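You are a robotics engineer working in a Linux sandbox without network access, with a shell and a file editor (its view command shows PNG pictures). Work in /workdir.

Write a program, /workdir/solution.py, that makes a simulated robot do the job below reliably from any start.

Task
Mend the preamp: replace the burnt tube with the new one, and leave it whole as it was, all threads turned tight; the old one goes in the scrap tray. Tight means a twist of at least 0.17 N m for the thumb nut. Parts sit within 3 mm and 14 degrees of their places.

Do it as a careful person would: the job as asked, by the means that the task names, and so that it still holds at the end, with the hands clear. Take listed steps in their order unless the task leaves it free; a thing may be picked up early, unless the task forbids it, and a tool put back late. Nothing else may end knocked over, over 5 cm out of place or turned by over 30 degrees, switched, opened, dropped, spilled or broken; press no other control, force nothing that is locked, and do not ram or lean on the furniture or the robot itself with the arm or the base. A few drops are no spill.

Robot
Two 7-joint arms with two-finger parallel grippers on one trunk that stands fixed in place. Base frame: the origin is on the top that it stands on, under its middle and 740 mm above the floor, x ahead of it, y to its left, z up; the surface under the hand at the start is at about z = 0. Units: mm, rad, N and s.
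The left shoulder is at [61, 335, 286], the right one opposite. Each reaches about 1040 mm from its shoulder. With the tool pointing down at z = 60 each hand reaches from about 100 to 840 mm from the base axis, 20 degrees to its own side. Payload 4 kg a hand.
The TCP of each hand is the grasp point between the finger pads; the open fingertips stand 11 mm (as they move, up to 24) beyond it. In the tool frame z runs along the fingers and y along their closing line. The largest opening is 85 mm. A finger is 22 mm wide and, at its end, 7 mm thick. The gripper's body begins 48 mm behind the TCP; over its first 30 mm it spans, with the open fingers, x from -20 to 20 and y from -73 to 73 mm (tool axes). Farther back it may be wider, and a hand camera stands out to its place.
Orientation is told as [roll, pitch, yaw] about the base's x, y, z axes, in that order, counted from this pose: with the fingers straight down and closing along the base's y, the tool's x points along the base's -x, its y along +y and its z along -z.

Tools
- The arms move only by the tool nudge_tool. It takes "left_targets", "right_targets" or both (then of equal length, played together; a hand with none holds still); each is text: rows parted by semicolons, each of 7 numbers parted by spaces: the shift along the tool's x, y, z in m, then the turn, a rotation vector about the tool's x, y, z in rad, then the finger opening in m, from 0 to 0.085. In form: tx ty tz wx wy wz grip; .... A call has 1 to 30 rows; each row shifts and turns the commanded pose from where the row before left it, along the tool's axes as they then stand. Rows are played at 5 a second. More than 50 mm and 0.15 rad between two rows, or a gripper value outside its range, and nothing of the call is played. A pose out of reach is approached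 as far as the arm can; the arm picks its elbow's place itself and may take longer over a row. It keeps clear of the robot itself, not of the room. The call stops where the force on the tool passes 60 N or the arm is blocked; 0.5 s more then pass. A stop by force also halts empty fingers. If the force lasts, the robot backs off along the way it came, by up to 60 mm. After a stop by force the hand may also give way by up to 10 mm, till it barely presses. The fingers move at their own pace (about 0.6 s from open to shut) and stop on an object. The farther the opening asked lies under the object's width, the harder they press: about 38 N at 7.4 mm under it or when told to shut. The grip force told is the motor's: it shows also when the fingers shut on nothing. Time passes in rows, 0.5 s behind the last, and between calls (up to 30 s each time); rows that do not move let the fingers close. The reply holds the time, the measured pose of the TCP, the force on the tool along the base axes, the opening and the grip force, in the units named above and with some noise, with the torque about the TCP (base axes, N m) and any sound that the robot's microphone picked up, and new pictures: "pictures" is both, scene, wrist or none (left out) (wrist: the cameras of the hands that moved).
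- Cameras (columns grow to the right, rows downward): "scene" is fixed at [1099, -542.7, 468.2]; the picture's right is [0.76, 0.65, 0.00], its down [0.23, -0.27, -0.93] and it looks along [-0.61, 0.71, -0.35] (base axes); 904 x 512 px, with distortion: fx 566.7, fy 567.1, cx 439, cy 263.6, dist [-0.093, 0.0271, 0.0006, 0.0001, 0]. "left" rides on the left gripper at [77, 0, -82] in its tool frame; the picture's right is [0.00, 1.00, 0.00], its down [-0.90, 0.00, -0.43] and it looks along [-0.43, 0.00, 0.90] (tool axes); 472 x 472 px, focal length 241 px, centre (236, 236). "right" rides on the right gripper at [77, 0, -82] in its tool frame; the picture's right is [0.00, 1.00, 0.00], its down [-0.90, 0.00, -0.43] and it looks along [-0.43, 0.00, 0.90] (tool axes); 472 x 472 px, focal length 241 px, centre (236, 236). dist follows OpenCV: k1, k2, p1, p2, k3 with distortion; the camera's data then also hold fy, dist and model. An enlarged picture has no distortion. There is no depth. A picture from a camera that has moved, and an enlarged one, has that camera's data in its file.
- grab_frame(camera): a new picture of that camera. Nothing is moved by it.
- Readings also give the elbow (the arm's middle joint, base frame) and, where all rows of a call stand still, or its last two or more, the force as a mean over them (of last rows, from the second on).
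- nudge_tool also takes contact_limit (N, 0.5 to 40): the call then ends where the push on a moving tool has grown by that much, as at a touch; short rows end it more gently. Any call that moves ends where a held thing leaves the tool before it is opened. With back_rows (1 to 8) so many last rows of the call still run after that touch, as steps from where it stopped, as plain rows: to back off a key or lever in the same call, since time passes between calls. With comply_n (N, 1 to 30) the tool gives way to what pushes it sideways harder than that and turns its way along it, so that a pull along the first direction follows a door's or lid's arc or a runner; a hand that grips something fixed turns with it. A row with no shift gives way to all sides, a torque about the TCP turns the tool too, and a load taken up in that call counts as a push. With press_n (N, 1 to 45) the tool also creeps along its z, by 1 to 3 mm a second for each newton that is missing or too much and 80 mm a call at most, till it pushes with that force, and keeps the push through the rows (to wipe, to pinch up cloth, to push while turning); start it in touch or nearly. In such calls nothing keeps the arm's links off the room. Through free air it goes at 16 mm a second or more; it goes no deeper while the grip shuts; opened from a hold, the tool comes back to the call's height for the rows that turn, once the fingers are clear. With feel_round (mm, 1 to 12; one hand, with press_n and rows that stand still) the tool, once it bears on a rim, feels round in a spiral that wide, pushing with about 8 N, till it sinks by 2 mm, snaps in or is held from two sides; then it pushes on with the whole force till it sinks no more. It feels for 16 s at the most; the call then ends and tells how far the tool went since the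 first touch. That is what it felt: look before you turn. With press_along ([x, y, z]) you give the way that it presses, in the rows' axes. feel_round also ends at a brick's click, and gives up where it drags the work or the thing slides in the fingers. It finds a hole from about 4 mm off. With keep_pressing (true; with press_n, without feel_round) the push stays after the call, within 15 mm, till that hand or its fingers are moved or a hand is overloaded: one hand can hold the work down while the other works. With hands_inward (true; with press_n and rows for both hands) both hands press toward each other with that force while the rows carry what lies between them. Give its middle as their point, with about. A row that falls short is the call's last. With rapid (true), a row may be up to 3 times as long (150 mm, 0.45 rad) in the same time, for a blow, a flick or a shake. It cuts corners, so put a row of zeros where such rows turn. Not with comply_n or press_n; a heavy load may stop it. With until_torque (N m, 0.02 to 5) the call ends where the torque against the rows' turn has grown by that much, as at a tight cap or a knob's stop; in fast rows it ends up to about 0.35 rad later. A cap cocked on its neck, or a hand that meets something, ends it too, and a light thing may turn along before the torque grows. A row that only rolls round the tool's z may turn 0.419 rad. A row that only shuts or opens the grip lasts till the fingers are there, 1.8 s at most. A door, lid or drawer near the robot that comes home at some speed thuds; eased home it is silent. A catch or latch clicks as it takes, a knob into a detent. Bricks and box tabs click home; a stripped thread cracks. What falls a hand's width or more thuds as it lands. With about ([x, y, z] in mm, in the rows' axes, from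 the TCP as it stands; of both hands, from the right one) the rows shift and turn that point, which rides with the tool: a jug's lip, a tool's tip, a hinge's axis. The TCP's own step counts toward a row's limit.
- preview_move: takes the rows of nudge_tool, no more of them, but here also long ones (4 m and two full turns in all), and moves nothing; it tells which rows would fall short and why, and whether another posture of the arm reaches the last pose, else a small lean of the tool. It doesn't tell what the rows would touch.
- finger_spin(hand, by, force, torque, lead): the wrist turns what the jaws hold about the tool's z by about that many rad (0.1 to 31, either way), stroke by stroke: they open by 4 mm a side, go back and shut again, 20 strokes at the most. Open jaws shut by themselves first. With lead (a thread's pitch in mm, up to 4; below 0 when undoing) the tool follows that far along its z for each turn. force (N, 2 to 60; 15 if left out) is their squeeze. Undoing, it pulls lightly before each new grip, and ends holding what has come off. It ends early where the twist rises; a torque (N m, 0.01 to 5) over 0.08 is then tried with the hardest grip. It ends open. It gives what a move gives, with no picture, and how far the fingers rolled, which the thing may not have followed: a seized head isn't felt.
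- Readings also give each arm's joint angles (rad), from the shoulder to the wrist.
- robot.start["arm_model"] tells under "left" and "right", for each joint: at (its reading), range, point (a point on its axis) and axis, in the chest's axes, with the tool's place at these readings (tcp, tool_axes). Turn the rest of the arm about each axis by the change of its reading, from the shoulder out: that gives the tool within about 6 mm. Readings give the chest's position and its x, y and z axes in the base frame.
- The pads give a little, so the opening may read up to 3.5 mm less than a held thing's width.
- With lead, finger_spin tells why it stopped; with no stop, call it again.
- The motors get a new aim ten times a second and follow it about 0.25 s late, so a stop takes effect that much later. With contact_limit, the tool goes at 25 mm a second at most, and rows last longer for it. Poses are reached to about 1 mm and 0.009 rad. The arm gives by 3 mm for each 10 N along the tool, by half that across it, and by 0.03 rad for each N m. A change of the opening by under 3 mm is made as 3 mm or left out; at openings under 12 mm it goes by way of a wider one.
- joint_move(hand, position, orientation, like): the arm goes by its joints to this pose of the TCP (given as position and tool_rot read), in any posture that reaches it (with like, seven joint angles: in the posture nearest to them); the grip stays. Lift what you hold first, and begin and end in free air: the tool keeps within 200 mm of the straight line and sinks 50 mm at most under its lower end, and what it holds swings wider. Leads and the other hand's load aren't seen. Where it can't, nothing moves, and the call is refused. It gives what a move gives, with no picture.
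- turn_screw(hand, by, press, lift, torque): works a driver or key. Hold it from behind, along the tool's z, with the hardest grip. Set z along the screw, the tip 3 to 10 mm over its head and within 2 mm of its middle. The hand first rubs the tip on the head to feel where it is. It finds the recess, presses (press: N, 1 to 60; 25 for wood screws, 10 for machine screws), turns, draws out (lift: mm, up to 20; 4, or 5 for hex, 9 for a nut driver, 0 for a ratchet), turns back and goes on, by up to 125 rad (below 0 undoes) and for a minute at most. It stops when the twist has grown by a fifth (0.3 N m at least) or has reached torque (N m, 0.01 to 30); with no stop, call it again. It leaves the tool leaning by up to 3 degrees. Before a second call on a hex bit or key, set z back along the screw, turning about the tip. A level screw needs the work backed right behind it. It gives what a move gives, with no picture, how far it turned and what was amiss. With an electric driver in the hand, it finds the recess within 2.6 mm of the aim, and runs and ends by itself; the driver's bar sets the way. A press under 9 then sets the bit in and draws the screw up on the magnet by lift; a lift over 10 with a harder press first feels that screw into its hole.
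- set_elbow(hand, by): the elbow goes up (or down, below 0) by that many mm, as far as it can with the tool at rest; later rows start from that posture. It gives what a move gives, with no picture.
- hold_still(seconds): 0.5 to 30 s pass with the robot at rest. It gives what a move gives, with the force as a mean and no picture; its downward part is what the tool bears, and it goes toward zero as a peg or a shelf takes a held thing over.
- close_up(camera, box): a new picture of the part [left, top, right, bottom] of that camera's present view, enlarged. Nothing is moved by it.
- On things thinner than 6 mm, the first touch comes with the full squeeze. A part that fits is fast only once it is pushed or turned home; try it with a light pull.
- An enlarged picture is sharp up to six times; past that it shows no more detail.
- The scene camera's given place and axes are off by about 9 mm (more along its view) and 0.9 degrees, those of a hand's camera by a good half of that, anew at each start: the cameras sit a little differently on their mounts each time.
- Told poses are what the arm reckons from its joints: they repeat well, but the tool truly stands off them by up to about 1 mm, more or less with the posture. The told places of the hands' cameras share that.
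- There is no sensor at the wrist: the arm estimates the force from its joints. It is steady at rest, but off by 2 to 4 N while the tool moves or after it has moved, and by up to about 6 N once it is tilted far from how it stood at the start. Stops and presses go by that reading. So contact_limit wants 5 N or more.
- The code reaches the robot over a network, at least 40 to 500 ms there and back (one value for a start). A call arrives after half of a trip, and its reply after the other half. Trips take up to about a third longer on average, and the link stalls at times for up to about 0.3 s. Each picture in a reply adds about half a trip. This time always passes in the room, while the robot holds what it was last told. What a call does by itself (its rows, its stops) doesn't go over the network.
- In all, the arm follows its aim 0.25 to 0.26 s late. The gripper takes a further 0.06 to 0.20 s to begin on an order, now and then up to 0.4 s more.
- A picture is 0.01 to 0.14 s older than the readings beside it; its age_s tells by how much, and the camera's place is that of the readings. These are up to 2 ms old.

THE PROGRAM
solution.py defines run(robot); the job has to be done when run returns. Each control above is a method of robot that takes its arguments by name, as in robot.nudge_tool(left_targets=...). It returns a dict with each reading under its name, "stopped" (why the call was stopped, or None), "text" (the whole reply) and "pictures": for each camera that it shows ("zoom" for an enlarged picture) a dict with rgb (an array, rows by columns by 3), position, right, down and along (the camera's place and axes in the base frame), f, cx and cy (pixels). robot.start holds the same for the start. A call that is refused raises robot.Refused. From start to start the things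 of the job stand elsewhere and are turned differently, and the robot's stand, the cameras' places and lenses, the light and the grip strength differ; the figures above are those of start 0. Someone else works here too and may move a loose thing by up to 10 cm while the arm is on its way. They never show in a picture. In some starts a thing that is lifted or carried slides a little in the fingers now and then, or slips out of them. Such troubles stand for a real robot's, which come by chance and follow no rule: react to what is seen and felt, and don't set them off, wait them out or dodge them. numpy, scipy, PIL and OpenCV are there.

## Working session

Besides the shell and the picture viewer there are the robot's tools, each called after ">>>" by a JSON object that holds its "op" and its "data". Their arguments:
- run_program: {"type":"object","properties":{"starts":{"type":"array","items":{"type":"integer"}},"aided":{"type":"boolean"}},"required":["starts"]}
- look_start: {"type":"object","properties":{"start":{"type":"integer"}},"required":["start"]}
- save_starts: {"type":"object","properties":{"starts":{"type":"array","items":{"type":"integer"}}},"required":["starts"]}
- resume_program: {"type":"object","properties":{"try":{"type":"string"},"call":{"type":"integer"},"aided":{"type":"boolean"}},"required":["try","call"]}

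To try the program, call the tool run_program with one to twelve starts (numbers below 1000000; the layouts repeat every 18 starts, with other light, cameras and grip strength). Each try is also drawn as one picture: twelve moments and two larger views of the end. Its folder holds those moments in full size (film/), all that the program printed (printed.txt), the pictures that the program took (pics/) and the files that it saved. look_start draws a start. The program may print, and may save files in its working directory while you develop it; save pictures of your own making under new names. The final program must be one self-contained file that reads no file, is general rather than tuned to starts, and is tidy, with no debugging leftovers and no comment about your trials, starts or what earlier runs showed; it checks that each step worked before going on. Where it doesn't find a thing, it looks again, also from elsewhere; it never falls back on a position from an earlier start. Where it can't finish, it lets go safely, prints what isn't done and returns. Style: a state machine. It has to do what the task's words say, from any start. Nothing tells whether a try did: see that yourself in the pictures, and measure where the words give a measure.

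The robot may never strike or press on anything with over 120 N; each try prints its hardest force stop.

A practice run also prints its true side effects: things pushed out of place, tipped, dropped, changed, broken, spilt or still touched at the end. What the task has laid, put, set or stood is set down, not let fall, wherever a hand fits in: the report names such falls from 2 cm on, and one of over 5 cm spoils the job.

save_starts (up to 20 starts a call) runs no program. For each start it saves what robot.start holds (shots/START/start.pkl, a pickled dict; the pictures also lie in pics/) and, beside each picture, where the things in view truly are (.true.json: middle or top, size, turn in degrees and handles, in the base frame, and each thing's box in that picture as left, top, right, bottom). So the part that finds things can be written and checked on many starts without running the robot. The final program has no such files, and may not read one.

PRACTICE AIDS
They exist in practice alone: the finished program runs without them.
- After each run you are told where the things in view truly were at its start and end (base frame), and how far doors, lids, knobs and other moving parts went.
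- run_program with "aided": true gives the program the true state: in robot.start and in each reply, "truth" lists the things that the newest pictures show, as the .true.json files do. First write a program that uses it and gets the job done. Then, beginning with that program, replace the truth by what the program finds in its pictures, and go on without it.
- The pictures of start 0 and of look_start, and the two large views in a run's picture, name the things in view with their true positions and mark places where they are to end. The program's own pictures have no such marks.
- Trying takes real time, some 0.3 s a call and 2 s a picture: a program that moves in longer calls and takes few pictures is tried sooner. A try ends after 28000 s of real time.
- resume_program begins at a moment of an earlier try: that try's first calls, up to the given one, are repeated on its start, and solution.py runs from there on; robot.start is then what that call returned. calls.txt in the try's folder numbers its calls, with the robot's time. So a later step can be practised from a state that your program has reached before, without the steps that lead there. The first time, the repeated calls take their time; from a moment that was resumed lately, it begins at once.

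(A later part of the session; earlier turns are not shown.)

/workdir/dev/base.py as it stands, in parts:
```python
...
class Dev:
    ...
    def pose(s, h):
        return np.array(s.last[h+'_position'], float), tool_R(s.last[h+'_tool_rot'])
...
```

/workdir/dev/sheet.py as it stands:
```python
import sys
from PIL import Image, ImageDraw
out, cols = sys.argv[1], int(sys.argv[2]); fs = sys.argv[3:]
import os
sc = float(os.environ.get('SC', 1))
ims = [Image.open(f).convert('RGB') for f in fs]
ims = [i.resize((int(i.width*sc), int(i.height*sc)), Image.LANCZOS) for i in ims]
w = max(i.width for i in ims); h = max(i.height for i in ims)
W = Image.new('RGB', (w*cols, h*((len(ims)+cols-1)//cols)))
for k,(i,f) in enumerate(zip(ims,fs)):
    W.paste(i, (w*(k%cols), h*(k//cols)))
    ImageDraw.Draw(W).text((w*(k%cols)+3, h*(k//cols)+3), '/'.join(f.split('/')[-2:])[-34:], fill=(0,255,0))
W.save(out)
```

```bash
cd /workdir/dev
cat > motion.py <<'EOF'
import math

import cv2
import numpy as np
from scipy.optimize import least_squares
from scipy.spatial.transform import Rotation

UP = np.array([0.0, 0.0, 1.0])
DOWN = np.diag([-1.0, 1.0, -1.0])


def vec(*values):
    return np.array(values, float)


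def unit(v):
    return np.asarray(v, float) / np.linalg.norm(v)


def turn(rotvec):
    return Rotation.from_rotvec(rotvec).as_matrix()


def rotvec(matrix):
    return Rotation.from_matrix(matrix).as_rotvec()


def yawed(angle):
    return turn([0.0, 0.0, angle])


def heading(angle):
    return vec(math.cos(angle), math.sin(angle), 0.0)


def bearing(v):
    return math.atan2(v[1], v[0])


def wrap(angle):
    return (angle + math.pi) % (2 * math.pi) - math.pi


def at_height(p, z):
    return vec(p[0], p[1], z)


def axes(x, z):
    """The frame with this z axis whose x axis is nearest to x."""
    z = unit(z)
    x = unit(x - np.dot(x, z) * z)
    return np.column_stack([x, np.cross(z, x), z])


def hand_down(camera_bearing):
    """The tool pointing down, with its camera standing out toward this bearing."""
    return axes(heading(camera_bearing), -UP)


class Arm:
    UPPER, FORE, HAND = 421.0, 314.5, 310.0

    def __init__(self, rig, side):
        self.rig, self.side = rig, side
        self.sign = 1.0 if side == "left" else -1.0
        self.shoulder = vec(61.0, 335.0 * self.sign, 286.0)
        self.aim_p, self.aim_R = self.p, self.R
        self.grip = min(85.0, self.opening)

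    def read(self, name):
        return self.rig.reply[self.side + "_" + name]

    @property
    def p(self):
        return np.array(self.read("position"), float)

    @property
    def R(self):
        return Rotation.from_euler("xyz", self.read("tool_rot")).as_matrix() @ DOWN

    @property
    def opening(self):
        return self.read("opening")

    def posture(self, p, R):
        """Stretch, wrist bend and wrist roll of the arm at this pose, with the elbow up."""
        span = p - self.HAND * R[:, 2] - self.shoulder
        stretch = np.linalg.norm(span)
        side = unit(np.cross(UP, span))
        cosine = (self.FORE ** 2 + stretch ** 2 - self.UPPER ** 2) / (2 * self.FORE * stretch)
        fore = turn(side * math.acos(np.clip(cosine, -1, 1))) @ unit(span)
        bend = math.acos(np.clip(fore @ R[:, 2], -1, 1))
        hinge = np.cross(fore, R[:, 2])
        roll = self.sign * math.atan2(-hinge @ R[:, 0], -hinge @ R[:, 1])
        return stretch, bend, roll

    def twist_to(self, p, R):
        """Swing and twist that lead to R without running the wrist through its stop."""
        relative = self.aim_R.T @ R
        swing = np.cross(UP, relative[:, 2])
        swing *= math.acos(np.clip(relative[2, 2], -1, 1)) / max(np.linalg.norm(swing), 1e-9)
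        twist = rotvec(turn(-swing) @ relative)[2]
        roll = self.read("joint angles")[6]
        for s in np.linspace(0, 1, 13):
            model = self.posture(self.aim_p + s * (p - self.aim_p),
                                 self.aim_R @ turn(s * swing) @ yawed(s * twist))[2]
            roll += wrap(model - roll)
        if abs(roll) > math.pi + 0.15:
            twist -= self.sign * math.copysign(2 * math.pi, roll)
        return swing, twist

    def row(self, p, R, grip):
        """One row toward a pose, rounded as the robot rounds it; the aim follows."""
        shift = np.round(self.aim_R.T @ (p - self.aim_p), 1)
        spin = np.round(rotvec(self.aim_R.T @ R), 3)
        self.aim_p = self.aim_p + self.aim_R @ shift
        self.aim_R = self.aim_R @ turn(spin)
        self.grip = grip
        return "%.4f %.4f %.4f %.3f %.3f %.3f %.4f" % (*(shift / 1000), *spin, grip / 1000)

    def line(self, p, R=None, grip=None, step=35.0, arc=0.14, pivot=None, direct=False):
        """Rows along a straight line to a pose; pivot is the tool point that goes straight."""
        p0, R0 = self.aim_p, self.aim_R
        R = R0 if R is None else R
        grip = self.grip if grip is None else grip
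        pivot = np.zeros(3) if pivot is None else pivot
        swing, twist = (rotvec(R0.T @ R), 0.0) if direct else self.twist_to(p, R)
        angle = math.hypot(np.linalg.norm(swing), twist)
        start, end = p0 + R0 @ pivot, p + R @ pivot
        length = np.linalg.norm(end - start) + angle * np.linalg.norm(pivot)
        count = max(1, math.ceil(length / step), math.ceil(angle / arc))
        rows = []
        for s in np.arange(1, count + 1) / count:
            Rs = R0 @ turn(s * swing) @ yawed(s * twist)
            rows.append(self.row(start + s * (end - start) - Rs @ pivot, Rs, grip))
        return rows

    def rest(self, count=1, grip=None):
        self.grip = self.grip if grip is None else grip
        return ["0 0 0 0 0 0 %.4f" % (self.grip / 1000)] * count

    def play(self, rows, **options):
        """Plays rows; returns why they were stopped, or None."""
        for first in range(0, len(rows), 30):
            targets = {self.side + "_targets": "; ".join(rows[first:first + 30])}
            reply = self.rig.call("nudge_tool", **targets, **options)
            if reply["stopped"]:
                self.resync()
                return reply["stopped"]
        return None

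    def resync(self):
        self.aim_p, self.aim_R = self.p, self.R
EOF
cat > devrig.py <<'EOF'
import pickle, os, time
np.set_printoptions(precision=2, suppress=True, linewidth=170)
class Rig:
    def __init__(s, robot):
        s.robot = robot; s.reply = robot.start
        s.left, s.right = Arm(s,'left'), Arm(s,'right')
    def call(s, name, **k):
        s.reply = getattr(s.robot, name)(**k); return s.reply
    def snap(s, cam, name, box=None):
        r = s.robot.close_up(camera=cam, box=[int(b) for b in box]) if box is not None else s.robot.grab_frame(camera=cam)
        pic = r['pictures']['zoom' if box is not None else cam]
        d = dict(pic); d['truth']=r.get('truth'); d['last'] = {k:v for k,v in s.reply.items() if k not in('pictures','arm_model')}; d['cam']=cam
        pickle.dump(d, open(name+'.pkl','wb')); cv2.imwrite(name+'.png', pic['rgb'][:,:,::-1])
        return pic
    def zoom(s, h, name, P, radius):
        if h=='scene':
            c = pickle.load(open('/workdir/shots/%s/start.pkl'%os.getcwd().split('start')[-1].split('_')[0],'rb'))['pictures']['scene']
        else:
            a=getattr(s,h); p,R=a.p,a.R
            c=dict(position=p+R@[77,0,-82], right=R@[0,1,0], down=R@[-0.9026,0,-0.4305], along=R@[-0.4305,0,0.9026], f=241.4, cx=236, cy=236)
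        d = np.array(P,float)-c['position']; z = d@c['along']
        u, v = c['cx']+c['f']*(d@c['right'])/z, c['cy']+c['f']*(d@c['down'])/z
        r = c['f']*radius/z
        W,H = (472,472) if h!='scene' else (904,512)
        return s.snap(h, name, [max(0,u-r), max(0,v-r), min(W,u+r), min(H,v+r)])
    def truth(s, name, cam='scene'):
        return [(t['centre'],t['yaw'],t['tilt']) for t in s.robot.grab_frame(camera=cam)['truth'] if t['name']==name and 'centre' in t]
def go(a, p, R=None, grip=None, step=35., still=0, arc=0.14, pivot=None, **k):
    return a.play(a.line(np.array(p,float), R, grip, step, arc, pivot)+a.rest(still), **k)
def say(a, tag=''):
    l=a.rig.reply; h=a.side
    extra=' '.join('%s=%s'%(k,v) for k,v in l.items() if not k.startswith(('left','right','chest')) and k not in ('text','pictures','time_s','stopped','truth','arm_model'))
    print(tag,'t%.0f p%s b%.3f F%s Mz%.2f o%.1f g%.0f'%(l['time_s'],a.p,bearing(a.R[:,0]),np.round(l.get(h+'_mean force',l[h+'_force']),1),l[h+'_moment'][2],a.opening,l[h+'_grip_force']), l['stopped'] or '', extra)
EOF
cat > e5.py <<'EOF'
def undo(g,a,xy,b,A=0.6):
    z=93.0
    go(a,[*xy,230],hand_down(b),34); say(a,'above'); print(a.read('joint angles'), a.posture(a.p,a.R))
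    go(a,[*xy,110]); go(a,[*xy,z],step=10,contact_limit=8)
    for k in range(14):
        rows=[]
        for j in range(3):
            rows+=a.rest(1,32)+a.line(vec(*xy,z),hand_down(b-A),arc=0.41,direct=True)+a.rest(1)+a.rest(1,15)
            rows+=a.line(vec(*xy,z),hand_down(b+A),arc=0.41,direct=True)+a.rest(1)
            z+=0.19
        a.play(rows); z0=a.p[2]
        if k%4==0: say(a,k); print(g.truth('thumb nut'))
        if k>=8:
            go(a,a.aim_p+3*UP,still=2); print(k,'rise',a.p[2]-z0)
            if a.p[2]-z0>1.8: break
            go(a,a.aim_p-3*UP)
    go(a,a.aim_p,hand_down(b)); g.zoom(a.side,a.side+'_off',[*xy,80],30)
    go(a,a.aim_p+20*UP,step=4,contact_limit=8); say(a,'lift')
    g.zoom(a.side,a.side+'_lift',[*xy,85],35); g.zoom('scene',a.side+'_slift',[*xy,85],35)
def run(robot):
    g=Rig(robot); L,R=g.left,g.right
    go(L,[400,330,400],hand_down(-2.5)); 
    undo(g,R,(555,-84),-math.pi/2)
    go(R,[640,-150,120]); go(R,[640,-150,50]); go(R,[640,-150,25],step=3,contact_limit=6); say(R,'set')
    R.play(R.rest(2,40)); go(R,[640,-150,120]); g.zoom('right','nut_down',[640,-150,20],30); print(g.truth('thumb nut'))
    go(R,[555,-84,130]); g.zoom('right','stud',[555,-84,70],25)
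    go(R,[500,-250,300])
    undo(g,L,(555,104),math.pi/2)
    go(L,[555,104,125]); go(L,[670,190,120]); go(L,[670,190,50]); go(L,[670,190,25],step=3,contact_limit=6); say(L,'set')
    L.play(L.rest(2,40)); go(L,[670,190,120]); print(g.truth('thumb nut'))
    go(L,[600,150,220])
EOF
cat motion.py devrig.py e5.py > ../solution.py
```

```text
(no output)
```

>>> {"op": "run_program", "data": {"starts": [0], "aided": true}}

```text
start 0: the program ran to its end; ended at 288 s after 74 calls; force stops 0; side effects: none; picture: runs/006_start0/film.png
truly, at the start (base frame, mm): tube cage middle [555.0, 10.0, 106.0], turned 90.0 degrees; tube middle [555.0, -15.0, 96.0], turned 90.0 degrees; tube middle [584.0, -240.0, 24.0], turned -90.0 degrees; thumb nut middle [555.0, -84.0, 73.0], turned 90.0 degrees; thumb nut middle [555.0, 104.0, 73.0], turned 90.0 degrees; burnt tube middle [555.0, 35.0, 96.0], turned 90.0 degrees; scrap tray top [560.0, 225.0, 13.0], turned 90.0 degrees; tube preamp middle [527.0, 10.0, 61.0], turned 90.0 degrees; preamp leaflet middle [250.0, 20.0, 133.0], turned 90.0 degrees; brown work board middle [560.0, 20.0, 13.0], turned 90.0 degrees
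truly, at the end (base frame, mm): tube cage middle [555.0, 10.0, 106.0], turned 90.0 degrees; tube middle [555.0, -15.0, 96.0], turned 90.0 degrees; tube middle [583.0, -240.0, 24.0], turned -90.0 degrees; thumb nut middle [641.0, -150.0, 17.0], turned 170.0 degrees; thumb nut middle [669.0, 190.0, 17.0], turned 169.0 degrees; burnt tube middle [555.0, 35.0, 96.0], turned 90.0 degrees; scrap tray top [560.0, 225.0, 13.0], turned 90.0 degrees; scrap tray middle [560.0, 225.0, 20.0], turned 90.0 degrees; tube preamp middle [527.0, 10.0, 61.0], turned 90.0 degrees; brown work board middle [560.0, 20.0, 13.0], turned 90.0 degrees; preamp leaflet middle [250.0, 20.0, 133.0], turned 90.0 degrees
above t11 p[555.5 -83.5 229.3] b-1.571 F[-4.2  0.1  2.1] Mz0.09 o34.4 g0  
[0.649, 0.649, 0.36, 1.215, -0.22, 1.316, -1.873] (np.float64(610.1271959233991), 1.3014450020797677, -2.0425806932397528)
0 t23 p[554.1 -83.6  93.5] b-0.965 F[-4.2  0.1  3.7] Mz-0.19 o24.8 g35  
[([555.0, -84.0, 74.0], -64.0, 0), ([555.0, 104.0, 73.0], 90.0, 0)]
4 t65 p[554.4 -83.5  95.6] b-0.967 F[-4.3  3.   3.3] Mz-0.10 o24.4 g34  
[([555.0, -84.0, 76.0], 45.0, 0), ([555.0, 104.0, 73.0], 90.0, 0)]
8 t107 p[554.3 -83.8  98.4] b-0.964 F[-4.7  0.9  0. ] Mz0.07 o24.8 g32  
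[([555.0, -84.0, 79.0], 151.0, 0), ([555.0, 104.0, 73.0], 90.0, 0)]
8 rise 0.0
9 rise 0.0
10 rise 3.299999999999997
lift t136 p[554.8 -84.3 122.7] b-1.570 F[-1.5  0.3  1. ] Mz-0.26 o24.4 g34  
set t141 p[ 640.8 -149.7   36. ] b-1.569 F[-4.3  1.2  2.6] Mz-0.06 o24.4 g34 stopped in row 8 (right hand): the force on the tool changed by as much as was asked; the commanded pose now lies on the row's line, as far along as the tool got stopped in row 8 (right hand)=the force on the tool changed by as much as was asked; the commanded pose now lies on the row's line, as far along as the tool got
[([641.0, -150.0, 17.0], 170.0, 0), ([555.0, 104.0, 73.0], 90.0, 0)]
above t155 p[554.  104.5 230.8] b1.568 F[-1.8 -1.7  1.1] Mz-0.04 o34.0 g0  
[0.628, 0.627, 0.375, 1.257, -0.227, 1.302, -1.826] (np.float64(601.4457592171528), 1.2861110112368712, -2.0022856990027673)
0 t167 p[554.9 103.6  93.8] b2.173 F[ 3.  -2.2  0.7] Mz-0.07 o24.8 g35  
[([641.0, -150.0, 17.0], 170.0, 0), ([555.0, 104.0, 74.0], -64.0, 0)]
4 t208 p[554.4 103.9  96.6] b2.170 F[2.4 0.4 3.1] Mz0.08 o24.8 g31  
[([641.0, -150.0, 17.0], 170.0, 0), ([555.0, 104.0, 76.0], 42.0, 0)]
8 t249 p[554.9 103.5  99.5] b2.166 F[ 1.3 -2.8  3.7] Mz0.05 o24.8 g32  
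[([641.0, -150.0, 17.0], 170.0, 0), ([555.0, 104.0, 79.0], 148.0, 0)]
8 rise 0.0
9 rise 0.0
10 rise 2.9000000000000057
lift t278 p[554.1 103.8 122.9] b1.573 F[-1.  -1.4 -0.7] Mz0.06 o24.4 g34  
set t284 p[668.8 190.   36. ] b1.573 F[-2.  -0.9  4.5] Mz0.15 o24.4 g34 stopped in row 8 (left hand): the force on the tool changed by as much as was asked; the commanded pose now lies on the row's line, as far along as the tool got stopped in row 8 (left hand)=the force on the tool changed by as much as was asked; the commanded pose now lies on the row's line, as far along as the tool got
[([641.0, -150.0, 17.0], 170.0, 0), ([669.0, 190.0, 17.0], 169.0, 0)]
```

```bash
cd /workdir/dev; sed -i "s/if not k.startswith(('left','right','chest'))/if not k.startswith(('left','right','chest','stopped'))/; s/l\['stopped'\] or '', extra/(l['stopped'] or '')[:90], extra/" devrig.py; cat > e6.py <<'EOF'
def run(robot):
    g=Rig(robot); L,R=g.left,g.right
    b=math.pi/2
    go(L,[555,10,200],hand_down(b),70); g.zoom('left','cage_above',[555,90,70],45); g.snap('left','cage_full')
    go(L,[555,10,148],step=10,contact_limit=8); say(L,'at cage')
    L.play(L.rest(1,40)+L.rest(2)); say(L,'grip')
    g.zoom('left','cage_held0',[555,100,66],30)
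    go(L,[555,10,170],step=5,contact_limit=15,still=2); say(L,'lift')
    g.zoom('left','cage_held1',[555,100,88],30)
    go(L,[555,10,235],step=10,contact_limit=15,still=2); say(L,'lift'); print(g.truth('tube cage'))
    go(L,[610,50,235]); go(L,[670,60,170]); go(L,[670,60,105]); go(L,[670,60,85],step=3,contact_limit=6); say(L,'set')
    L.play(L.rest(2,75)); go(L,[670,60,150]); print(g.truth('tube cage')); g.snap('left','cage_down')
    go(L,[555,35,210]); 
    go(L,[555,35,210],hand_down(0),50); say(L); g.snap('left','tubes'); g.zoom('left','tubes_z',[555,10,100],60)
    g.zoom('scene','s_open',[555,10,90],70)
    go(L,[490,10,210]);  g.zoom('left','tubes_top',[555,10,120],50)
    go(L,[555,35,210]); go(L,[555,35,133],step=10,contact_limit=8); say(L,'at tube')
    L.play(L.rest(1,20)+L.rest(2)); say(L,'grip');  g.zoom('left','old_seated',[555,35,95],50)
    for i in range(8):
        go(L,L.aim_p+3*UP,still=2); say(L,'pull')
    print(g.truth('burnt tube'),g.truth('tube preamp'))
    go(L,L.aim_p+10*UP,still=2); g.zoom('left','old_out',[555,35,95],40); g.zoom('scene','s_out',[555,35,100],50)
EOF
cat motion.py devrig.py e6.py > ../solution.py; tail -3 ../runs/006_start0/calls.txt
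```

```text
72 286.7 s nudge_tool
73 286.8 s grab_frame
74 288.2 s nudge_tool
```

>>> {"op": "resume_program", "data": {"try": "006_start0", "call": 74, "aided": true}}

```text
start 0: the program ran to its end; ended at 331 s after 42 calls; force stops 0; side effects: preamp burnt is still touched; picture: runs/007_start0/film.png
truly, at the start (base frame, mm): tube cage middle [555.0, 10.0, 106.0], turned 90.0 degrees; tube middle [555.0, -15.0, 96.0], turned 90.0 degrees; tube middle [584.0, -240.0, 24.0], turned -90.0 degrees; thumb nut middle [555.0, -84.0, 73.0], turned 90.0 degrees; thumb nut middle [555.0, 104.0, 73.0], turned 90.0 degrees; burnt tube middle [555.0, 35.0, 96.0], turned 90.0 degrees; scrap tray top [560.0, 225.0, 13.0], turned 90.0 degrees; tube preamp middle [527.0, 10.0, 61.0], turned 90.0 degrees; preamp leaflet middle [250.0, 20.0, 133.0], turned 90.0 degrees; brown work board middle [560.0, 20.0, 13.0], turned 90.0 degrees
truly, at the end (base frame, mm): tube cage middle [671.0, 60.0, 52.0], turned 90.0 degrees; tube middle [555.0, -15.0, 97.0], turned 90.0 degrees; tube middle [583.0, -240.0, 24.0], turned -90.0 degrees; thumb nut middle [641.0, -150.0, 17.0], turned 170.0 degrees; thumb nut middle [669.0, 190.0, 17.0], turned 169.0 degrees; burnt tube middle [555.0, 34.0, 130.0], turned 90.0 degrees; scrap tray top [560.0, 225.0, 13.0], turned 90.0 degrees; tube preamp middle [527.0, 10.0, 61.0], turned 90.0 degrees; brown work board middle [560.0, 20.0, 13.0], turned 90.0 degrees; scrap tray middle [560.0, 225.0, 20.0], turned 90.0 degrees; preamp leaflet middle [250.0, 20.0, 133.0], turned 90.0 degrees
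at cage t293 p[555.4   9.9 147.9] b1.566 F[-1.6 -1.2  2.8] Mz0.34 o70.4 g0  
grip t294 p[555.5  10.  148.3] b1.568 F[-1.6 -1.3  3.2] Mz0.54 o50.0 g33  
lift t296 p[555.5   9.8 170.3] b1.566 F[-1.8 -0.9 -0.6] Mz0.15 o50.0 g33  
lift t300 p[555.3  10.  234.9] b1.566 F[-0.  -1.8 -1.8] Mz-0.11 o50.0 g33  
[([555.0, 10.0, 193.0], 90.0, 0)]
set t305 p[671.   59.9  94. ] b1.566 F[-0.7  0.1  3. ] Mz0.28 o50.0 g34 stopped in row 6 (left hand): the force on the tool changed by as much as was asked; the c 
[([671.0, 60.0, 52.0], 90.0, 0)]
 t312 p[554.6  34.3 210. ] b-0.004 F[-0.2 -1.4  0.4] Mz0.08 o50.4 g0  
at tube t318 p[554.9  34.3 132.9] b0.000 F[ 0.1 -1.6  1. ] Mz0.20 o50.4 g0  heard=pop
grip t320 p[554.6  34.5 132.7] b0.000 F[-0.2 -1.5  0.8] Mz0.27 o27.6 g30  
pull t321 p[555.   34.  135.8] b0.000 F[ 0.5 -1.9 -1.2] Mz0.09 o27.6 g30  heard=pop
pull t322 p[555.   34.1 139.3] b0.000 F[ 0.7 -1.2 -1.8] Mz-0.13 o27.6 g29  
pull t324 p[554.9  34.2 142.1] b0.000 F[-0.  -0.6 -2.6] Mz-0.07 o27.6 g30  
pull t325 p[554.7  34.5 144.9] b0.000 F[ 0.4 -0.3 -2.1] Mz0.05 o27.6 g30  
pull t326 p[554.7  34.4 147.7] b0.000 F[ 0.2 -0.8 -2.1] Mz0.02 o27.6 g30  
pull t327 p[554.6  34.2 151. ] b0.000 F[ 0.1 -0.4 -1.3] Mz-0.07 o27.6 g30  
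pull t328 p[554.4  34.3 154.1] b0.000 F[ 0.2 -0.1 -1.5] Mz0.01 o27.6 g30  
pull t330 p[554.4  34.1 156.8] b0.000 F[-0.2 -0.2 -1.5] Mz-0.05 o27.6 g30  
[([555.0, 35.0, 120.0], 90.0, 0)] [([527.0, 10.0, 61.0], 90.0, 0)]
```

```bash
cd /workdir/runs/007_start0; A=../006_start0; python3 ../../dev/sheet.py /tmp/s1.png 4 $A/right_lift.png $A/stud.png $A/nut_down.png cage_held0.png cage_held1.png cage_down.png tubes.png tubes_z.png tubes_top.png old_seated.png old_out.png cage_above.png; SC=0.8 python3 ../../dev/sheet.py /tmp/s2.png 2 s_open.png s_out.png
```

```text
(no output)
```

View /tmp/s1.png

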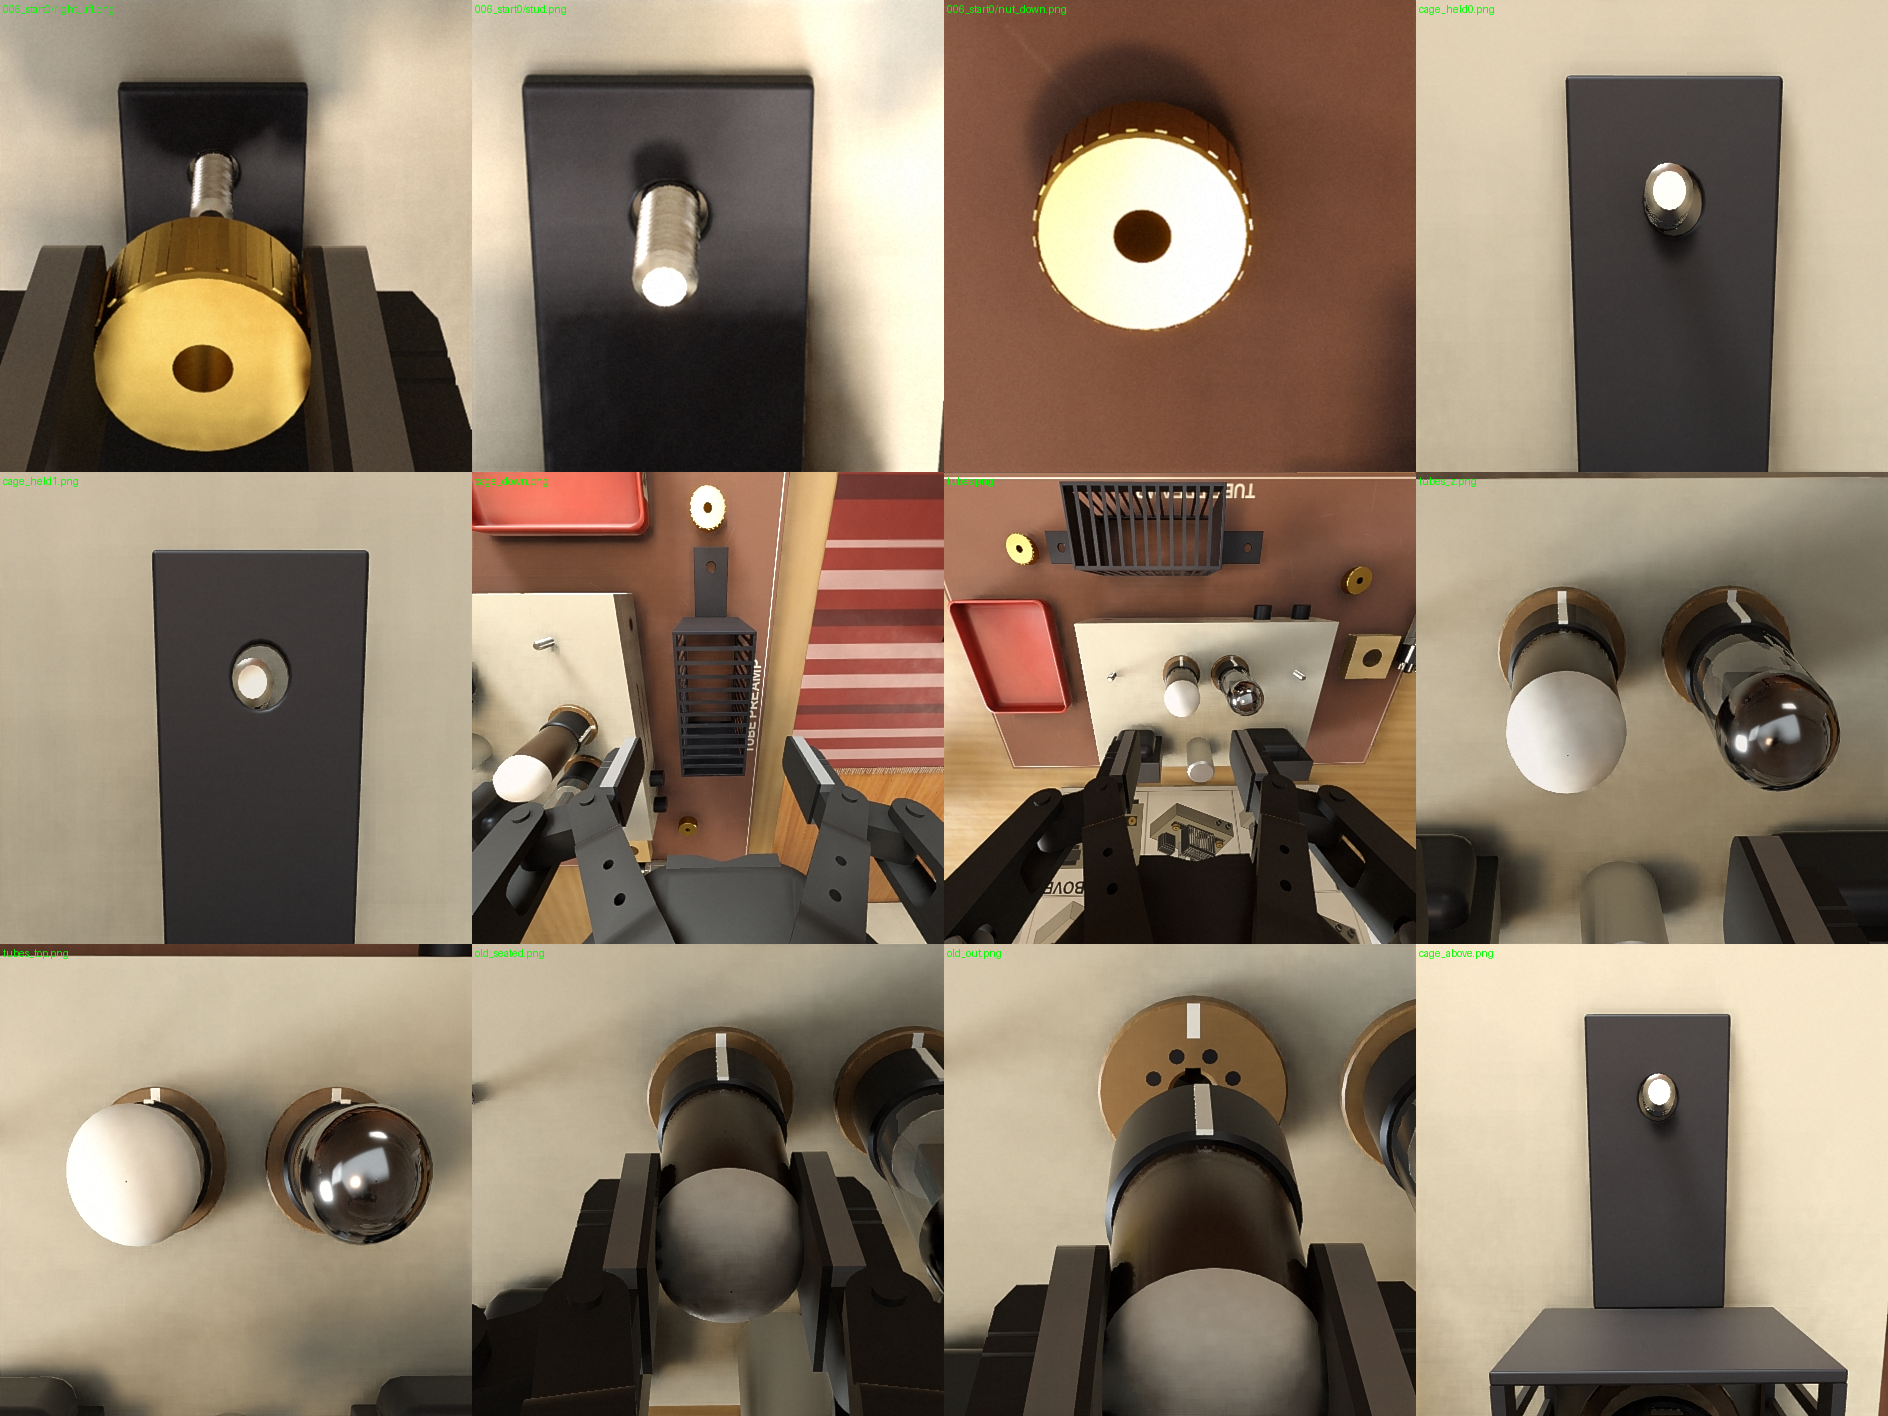

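View /tmp/s2.png

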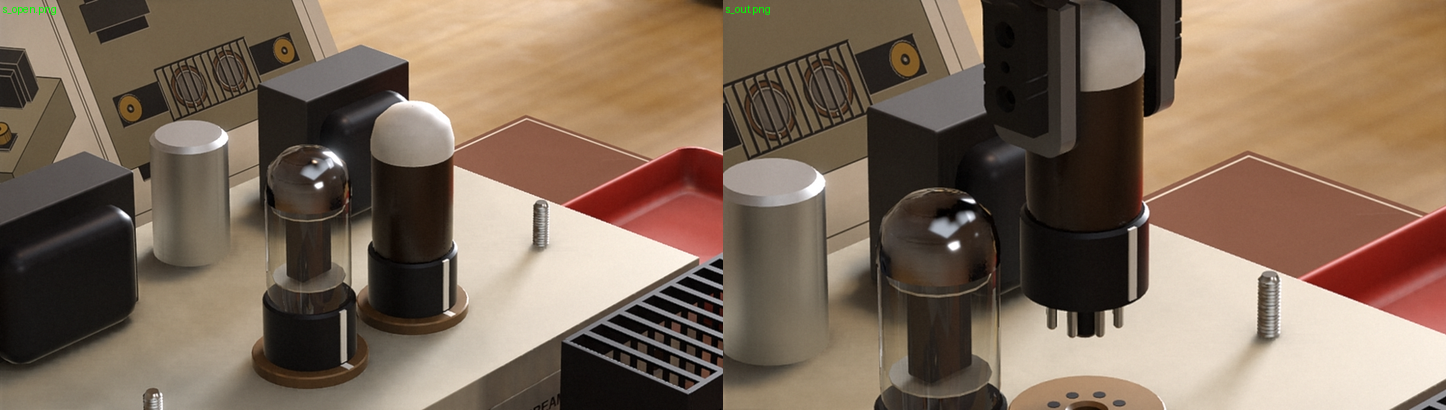

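```bash
cd /workdir/dev
cat > e7.py <<'EOF'
def run(robot):
    g=Rig(robot); L,R=g.left,g.right
    L.grip=20
    def fine(p,b):
        p=np.array(p,float); go(L,p,hand_down(b),still=1)
        for i in range(4):
            e=p-L.p; e[2]=0
            if np.linalg.norm(e)<0.4: break
            go(L,L.aim_p+0.7*e,still=1)
    for dx,dy,da in [(0,0,0),(1,0,0),(2,0,0),(0,2,0),(3,0,0),(0,0,6),(0,0,12),(0,0,20),(0,0,0)]:
        fine([554.7+dx,34.5+dy,152],math.radians(da)); p0=L.p
        go(L,at_height(L.aim_p,128),step=2,contact_limit=8); L.play(L.rest(2)); say(L,(dx,dy,da,p0[:2]))
        print(g.truth('burnt tube'))
        if (dx,dy,da)==(0,0,0):
            for i in range(4):
                go(L,L.aim_p-1.5*UP,still=2); say(L,'   push')
            print(g.truth('burnt tube'))
            for i in range(7):
                go(L,L.aim_p+1.5*UP,still=2); say(L,'   pull')
        go(L,at_height(L.aim_p,155),step=5); say(L,'   up')
EOF
cat motion.py devrig.py e7.py > ../solution.py; tail -1 ../runs/007_start0/calls.txt
```

```text
116 331.0 s close_up
```

>>> {"op": "resume_program", "data": {"try": "007_start0", "call": 116, "aided": true}}

```text
start 0: the program ran to its end; ended at 446 s after 98 calls; force stops 0; side effects: preamp burnt is still touched; picture: runs/008_start0/film.png
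truly, at the start (base frame, mm): tube cage middle [555.0, 10.0, 106.0], turned 90.0 degrees; tube middle [555.0, -15.0, 96.0], turned 90.0 degrees; tube middle [584.0, -240.0, 24.0], turned -90.0 degrees; thumb nut middle [555.0, -84.0, 73.0], turned 90.0 degrees; thumb nut middle [555.0, 104.0, 73.0], turned 90.0 degrees; burnt tube middle [555.0, 35.0, 96.0], turned 90.0 degrees; scrap tray top [560.0, 225.0, 13.0], turned 90.0 degrees; tube preamp middle [527.0, 10.0, 61.0], turned 90.0 degrees; preamp leaflet middle [250.0, 20.0, 133.0], turned 90.0 degrees; brown work board middle [560.0, 20.0, 13.0], turned 90.0 degrees
truly, at the end (base frame, mm): tube cage middle [671.0, 60.0, 52.0], turned 90.0 degrees; tube middle [554.0, -15.0, 97.0], turned 90.0 degrees; tube middle [583.0, -240.0, 24.0], turned -89.0 degrees; thumb nut middle [641.0, -150.0, 17.0], turned 170.0 degrees; thumb nut middle [669.0, 190.0, 17.0], turned 169.0 degrees; burnt tube middle [554.0, 35.0, 118.0], turned 90.0 degrees; scrap tray top [560.0, 225.0, 13.0], turned 90.0 degrees; tube preamp middle [527.0, 10.0, 61.0], turned 90.0 degrees; brown work board middle [560.0, 20.0, 13.0], turned 90.0 degrees; scrap tray middle [560.0, 225.0, 20.0], turned 90.0 degrees; preamp leaflet middle [250.0, 20.0, 133.0], turned 90.0 degrees
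[([555.0, 35.0, 97.0], 90.0, 1)]
   up t359 p[555.9  34.6 154.9] b-0.002 F[-0.6 -1.9 -0.1] Mz0.05 o27.6 g29  
(2, 0, 0, array([557.1,  35.1])) t367 p[556.2  34.6 133.6] b0.007 F[-2.3 -2.1  3.9] Mz0.18 o27.6 g30  
[([556.0, 35.0, 97.0], 90.0, 1)]
   up t369 p[557.   34.8 155.2] b0.007 F[-0.6 -0.6 -1.3] Mz-0.09 o27.6 g30  
(0, 2, 0, array([554.3,  36.5])) t378 p[554.5  35.4 133.7] b-0.006 F[-0.2 -3.6  2.5] Mz0.22 o27.6 g30  
[([555.0, 35.0, 97.0], 90.0, 0)]
   up t380 p[554.4  36.3 154.6] b-0.004 F[ 0.  -1.   0.6] Mz-0.09 o27.6 g30  
(3, 0, 0, array([558.1,  34.2])) t389 p[556.8  33.8 133.8] b0.004 F[-2.2 -0.5  2.9] Mz-0.02 o27.6 g30  
[([556.0, 35.0, 97.0], 90.0, 2)]
   up t391 p[557.6  34.5 154.8] b0.004 F[-0.5 -0.2 -0.3] Mz-0.07 o27.6 g30  
(0, 0, 6, array([555.3,  34.5])) t400 p[555.2  34.3 133.6] b0.103 F[-1.  -1.   3.8] Mz0.13 o27.6 g30  
[([555.0, 35.0, 97.0], 96.0, 1)]
   up t402 p[554.7  34.8 154.5] b0.103 F[-0.7 -0.4 -1.3] Mz-0.01 o27.6 g31  
(0, 0, 12, array([554.6,  35.1])) t411 p[555.5  34.6 133.6] b0.205 F[-0.5 -1.8  3.2] Mz0.08 o27.6 g29  
[([555.0, 35.0, 97.0], 102.0, 1)]
   up t412 p[554.7  34.8 154.7] b0.205 F[-1.1 -0.7 -0.7] Mz0.00 o27.6 g30  
(0, 0, 20, array([554.4,  33.7])) t421 p[555.1  34.1 141.9] b0.348 F[-1.8 -1.1  1.6] Mz0.10 o27.6 g30  
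[([555.0, 34.0, 105.0], 110.0, 1)]
   up t422 p[554.4  34.2 154.3] b0.348 F[-1.  -0.2 -1.2] Mz-0.02 o27.6 g30  
(0, 0, 0, array([554.4,  34.9])) t432 p[554.9  34.6 133.5] b0.007 F[-1.1 -1.6  2.9] Mz0.23 o27.6 g30  
[([555.0, 35.0, 97.0], 90.0, 1)]
   push t433 p[554.5  34.7 133.3] b0.007 F[-0.1 -1.8  4.6] Mz0.27 o27.6 g30  
   push t434 p[554.8  34.5 133. ] b0.007 F[-1.9 -1.2  7. ] Mz0.19 o27.6 g30  
   push t435 p[554.6  34.5 132.9] b0.007 F[-1.3 -1.   7.8] Mz0.18 o27.6 g30  
   push t436 p[555.3  34.2 132.8] b0.007 F[-3.5  0.2 11.5] Mz0.14 o27.6 g30  
[([555.0, 34.0, 96.0], 90.0, 1)]
   pull t438 p[555.1  34.3 133. ] b0.007 F[-1.2 -0.3  8.6] Mz0.14 o27.6 g30  
   pull t439 p[554.9  34.3 133.1] b0.007 F[-0.5 -0.7  6.9] Mz0.13 o27.6 g30  
   pull t440 p[555.1  34.2 133.2] b0.008 F[-1.7 -0.9  5.8] Mz0.18 o27.6 g30  
   pull t441 p[555.   34.6 133.5] b0.007 F[-0.5 -1.6  2.4] Mz0.15 o27.6 g30  
   pull t442 p[554.9  34.7 134.4] b0.007 F[-0.5 -1.3  0.6] Mz0.03 o27.6 g30  
   pull t443 p[555.   34.5 136.4] b0.007 F[ 0.6 -0.9 -0.2] Mz0.02 o27.6 g30  
   pull t445 p[555.   34.6 137.5] b0.007 F[ 0.3 -1.3 -0.3] Mz-0.06 o27.6 g30  
   up t446 p[554.4  34.7 154.7] b0.007 F[-0.4 -1.4 -1.6] Mz-0.10 o27.6 g30
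```

```bash
cd /workdir/runs/008_start0; head -30 printed.txt | cut -c1-150
```

```text
(0, 0, 0, array([554.9,  34.5])) t337 p[554.9  34.3 133.7] b-0.002 F[-1.8 -0.1  4. ] Mz0.20 o27.6 g30  
[([555.0, 35.0, 97.0], 90.0, 0)]
   push t339 p[554.9  34.2 133.3] b-0.002 F[-2.1  0.1  6.1] Mz0.20 o27.6 g30  
   push t340 p[555.   34.2 133.1] b-0.002 F[-2.6  0.4  8. ] Mz0.20 o27.6 g30  
   push t341 p[555.1  34.5 133. ] b-0.002 F[-3.1  0.7  9.6] Mz0.20 o27.6 g29  
   push t342 p[555.2  34.5 132.9] b-0.002 F[-4.   1.2 12.7] Mz0.19 o27.6 g30  
[([555.0, 35.0, 96.0], 90.0, 0)]
   pull t343 p[555.2  34.5 133. ] b-0.002 F[-3.3  0.8 10.2] Mz0.19 o27.6 g29  
   pull t345 p[555.2  34.5 133.1] b-0.002 F[-2.9  0.5  8.6] Mz0.20 o27.6 g29  
   pull t346 p[555.1  34.5 133.3] b-0.002 F[-2.1  0.1  5.9] Mz0.20 o27.6 g30  
   pull t347 p[555.   34.2 133.6] b-0.002 F[-1.5 -0.3  3.8] Mz0.19 o27.6 g29  
   pull t348 p[555.1  34.3 134.4] b-0.002 F[-0.8 -0.5  1.6] Mz0.12 o27.6 g30  
   pull t349 p[555.2  34.4 136.5] b-0.002 F[-0.6 -0.7  0.6] Mz0.22 o27.6 g30  
   pull t350 p[555.2  34.5 137.4] b-0.002 F[-0.5 -0.9  0. ] Mz0.10 o27.6 g30  
   up t352 p[555.4  33.9 154.7] b-0.002 F[-0.6 -0.5 -1.6] Mz-0.13 o27.6 g30  
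(1, 0, 0, array([555.9,  34.8])) t357 p[555.5  34.9 133.5] b-0.002 F[ 0.2 -1.8  3.6] Mz0.14 o27.6 g30  
[([555.0, 35.0, 97.0], 90.0, 1)]
   up t359 p[555.9  34.6 154.9] b-0.002 F[-0.6 -1.9 -0.1] Mz0.05 o27.6 g29  
(2, 0, 0, array([557.1,  35.1])) t367 p[556.2  34.6 133.6] b0.007 F[-2.3 -2.1  3.9] Mz0.18 o27.6 g30  
[([556.0, 35.0, 97.0], 90.0, 1)]
   up t369 p[557.   34.8 155.2] b0.007 F[-0.6 -0.6 -1.3] Mz-0.09 o27.6 g30  
(0, 2, 0, array([554.3,  36.5])) t378 p[554.5  35.4 133.7] b-0.006 F[-0.2 -3.6  2.5] Mz0.22 o27.6 g30  
[([555.0, 35.0, 97.0], 90.0, 0)]
   up t380 p[554.4  36.3 154.6] b-0.004 F[ 0.  -1.   0.6] Mz-0.09 o27.6 g30  
(3, 0, 0, array([558.1,  34.2])) t389 p[556.8  33.8 133.8] b0.004 F[-2.2 -0.5  2.9] Mz-0.02 o27.6 g30  
[([556.0, 35.0, 97.0], 90.0, 2)]
   up t391 p[557.6  34.5 154.8] b0.004 F[-0.5 -0.2 -0.3] Mz-0.07 o27.6 g30  
(0, 0, 6, array([555.3,  34.5])) t400 p[555.2  34.3 133.6] b0.103 F[-1.  -1.   3.8] Mz0.13 o27.6 g30  
[([555.0, 35.0, 97.0], 96.0, 1)]
   up t402 p[554.7  34.8 154.5] b0.103 F[-0.7 -0.4 -1.3] Mz-0.01 o27.6 g31  
```

```bash
cd /workdir/dev
cat > e8.py <<'EOF'
def run(robot):
    g=Rig(robot); L,R=g.left,g.right
    L.grip=20
    go(L,[554.8,34.5,134],hand_down(0),step=3)
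    for n in (14,18,22,26,30):
        L.play(L.rest(8),press_n=n); say(L,'press%d'%n)
        if 'heard' in g.reply: break
    print(g.reply['text'][-300:])
    L.resync(); L.play(L.rest(2)); say(L,'after')
    for i in range(10):
        go(L,L.aim_p+1.5*UP,still=2); say(L,'   pull')
        if 'heard' in g.reply: break
    go(L,[554.8,34.5,134],step=3); L.play(L.rest(10),press_n=n); say(L,'press'); L.resync()
    L.play(L.rest(2,38)); go(L,[555,35,170]); go(L,[555,-15,175],hand_down(math.pi/2),grip=0); say(L)
    go(L,[555,-15,155],step=2,contact_limit=6); say(L,'touch good'); L.play(L.rest(10),press_n=n); say(L,'press good'); L.resync()
    go(L,[555,-15,185]); print(g.truth('tube'))
    # tilted grasp of the old tube
    beta=math.radians(40); v=vec(0,1,0)
    z=-math.cos(beta)*UP-math.sin(beta)*v
    Rg=axes(UP,z); G=vec(555,35,118)
    go(L,G-14*z+50*UP,Rg,42); say(L); print(L.read('joint angles'),L.posture(L.p,L.R))
    go(L,G-14*z,step=8,contact_limit=8); L.play(L.rest(1,18)+L.rest(2)); say(L,'grip')
    g.zoom('left','old_tilt',[555,35,100],55); g.zoom('scene','s_old_tilt',[555,35,120],90)
    go(L,L.aim_p+30*UP,step=4,still=2); say(L,'pulled'); print(g.truth('burnt tube'))
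    g.zoom('left','old_tilt_up',[555,35,125],55)
EOF
cat motion.py devrig.py e8.py > ../solution.py; tail -1 ../runs/008_start0/calls.txt
```

```text
214 446.0 s nudge_tool
```

>>> {"op": "resume_program", "data": {"try": "008_start0", "call": 214, "aided": true}}

```text
start 0: the program ran to its end; ended at 495 s after 32 calls; force stops 0; side effects: preamp burnt is still touched; picture: runs/009_start0/film.png
truly, at the start (base frame, mm): tube cage middle [555.0, 10.0, 106.0], turned 90.0 degrees; tube middle [555.0, -15.0, 96.0], turned 90.0 degrees; tube middle [584.0, -240.0, 24.0], turned -90.0 degrees; thumb nut middle [555.0, -84.0, 73.0], turned 90.0 degrees; thumb nut middle [555.0, 104.0, 73.0], turned 90.0 degrees; burnt tube middle [555.0, 35.0, 96.0], turned 90.0 degrees; scrap tray top [560.0, 225.0, 13.0], turned 90.0 degrees; tube preamp middle [527.0, 10.0, 61.0], turned 90.0 degrees; preamp leaflet middle [250.0, 20.0, 133.0], turned 90.0 degrees; brown work board middle [560.0, 20.0, 13.0], turned 90.0 degrees
truly, at the end (base frame, mm): tube cage middle [671.0, 60.0, 52.0], turned 90.0 degrees; tube middle [555.0, -16.0, 96.0], turned 95.0 degrees; tube middle [584.0, -240.0, 24.0], turned -89.0 degrees; thumb nut middle [641.0, -150.0, 17.0], turned 170.0 degrees; thumb nut middle [669.0, 190.0, 17.0], turned 169.0 degrees; burnt tube middle [555.0, 35.0, 127.0], turned 77.0 degrees; scrap tray top [560.0, 225.0, 13.0], turned 90.0 degrees; tube preamp middle [527.0, 9.0, 61.0], turned 90.0 degrees; brown work board middle [560.0, 20.0, 13.0], turned 90.0 degrees; scrap tray middle [560.0, 225.0, 20.0], turned 90.0 degrees; preamp leaflet middle [250.0, 20.0, 133.0], turned 90.0 degrees
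press14 t450 p[555.3  34.1 132.7] b-0.002 F[-3.   0.6 11.7] Mz0.17 o27.6 g30  
press18 t452 p[555.5  34.  132.4] b-0.002 F[-4.3  1.3 17.1] Mz0.18 o27.6 g30  
press22 t454 p[554.8  34.2 132.3] b-0.002 F[-7.2  3.1 21.4] Mz0.17 o27.6 g30  heard=snap
orce: 0.1
right_joint angles: [0.267, 0.337, 0.126, 1.471, -0.042, 1.335, -1.709]
right_elbow: [197.0, -297.9, 682.9]
left joints allow a turn about the tool's z of: [4.189, -3.142]
chest position: [-0.2, -0.1, 285.8]
chest axes: [[1.0, 0.0, 0.0004], [0.0, 1.0, 0.0], [-0.0004, 0.0, 1.0]]
heard: snap
after t455 p[554.8  34.2 132.3] b-0.002 F[-7.6  3.3 22.1] Mz0.17 o27.6 g30  
   pull t457 p[554.5  34.2 132.4] b-0.002 F[-6.2  2.7 19.6] Mz0.18 o27.6 g30  
   pull t458 p[554.5  34.2 132.4] b-0.002 F[-5.2  2.1 16.7] Mz0.18 o27.6 g30  
   pull t459 p[554.5  34.1 132.4] b-0.002 F[-4.7  1.8 15.1] Mz0.18 o27.6 g30  
   pull t460 p[554.6  34.1 132.4] b-0.002 F[-3.7  1.3 12.1] Mz0.17 o27.6 g30  
   pull t461 p[554.6  34.1 132.4] b-0.002 F[-3.2  0.9 10.4] Mz0.18 o27.6 g30  
   pull t462 p[554.6  34.1 132.4] b-0.002 F[-2.2  0.4  7.3] Mz0.17 o27.6 g30  
   pull t464 p[554.6  34.1 132.4] b-0.002 F[-1.6  0.   5.7] Mz0.17 o27.6 g30  
   pull t465 p[554.6  34.1 132.4] b-0.002 F[-0.4 -0.7  2.4] Mz0.18 o27.6 g30  
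   pull t466 p[554.6  34.1 132.4] b-0.002 F[ 0.2 -1.  -0.3] Mz0.18 o27.6 g30  
   pull t467 p[554.6  34.2 132.4] b0.000 F[ 1.  -1.5 -5.2] Mz0.18 o27.6 g30  
press t471 p[554.7  34.1 132.3] b-0.002 F[-6.8  2.7 21.2] Mz0.17 o27.6 g30  
 t477 p[554.6 -15.8 162.4] b1.570 F[-0.9 -1.   4.4] Mz0.01 o0.0 g28  heard=pop
touch good t479 p[554.2 -16.2 162.3] b1.571 F[-0.2 -1.2  2.2] Mz-0.06 o0.0 g28 stopped in row 5 (left hand): the force on the tool changed by as much as was asked; the c 
press good t481 p[555.1 -16.6 161. ] b1.570 F[-4.5  0.  19.2] Mz0.17 o0.0 g28  heard=snap
[([555.0, -16.0, 96.0], 95.0, 0), ([584.0, -240.0, 24.0], -89.0, 92)]
 t487 p[554.6  45.5 165.2] b-1.570 F[-1.8 -0.6  3.2] Mz0.33 o42.4 g0  
[-0.241, 0.815, -0.709, 1.587, -0.272, 0.71, 1.518] (np.float64(516.2751506091379), 0.9343688120308623, 1.9757193334068843)
grip t492 p[554.4  46.7 114.6] b-1.570 F[-1.2  1.1  4.5] Mz0.47 o26.5 g37  
pulled t495 p[554.6  46.5 144.4] b-1.570 F[-2.3 -0.8  1.1] Mz0.18 o26.5 g37  
[([555.0, 35.0, 127.0], 77.0, 0)]
```

```bash
cd /workdir/dev
cd /workdir/runs/009_start0; python3 ../../dev/sheet.py /tmp/s1.png 3 old_tilt.png old_tilt_up.png s_old_tilt.png; python3 -c "
from PIL import Image
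a=Image.open('old_tilt.png');b=Image.open('old_tilt_up.png');c=Image.open('s_old_tilt.png').crop((150,0,750,513))
W=Image.new('RGB',(1544,513));W.paste(a,(0,0));W.paste(b,(472,0));W.paste(c,(944,0));W.save('/tmp/s1.png')"
```

```text
(no output)
```

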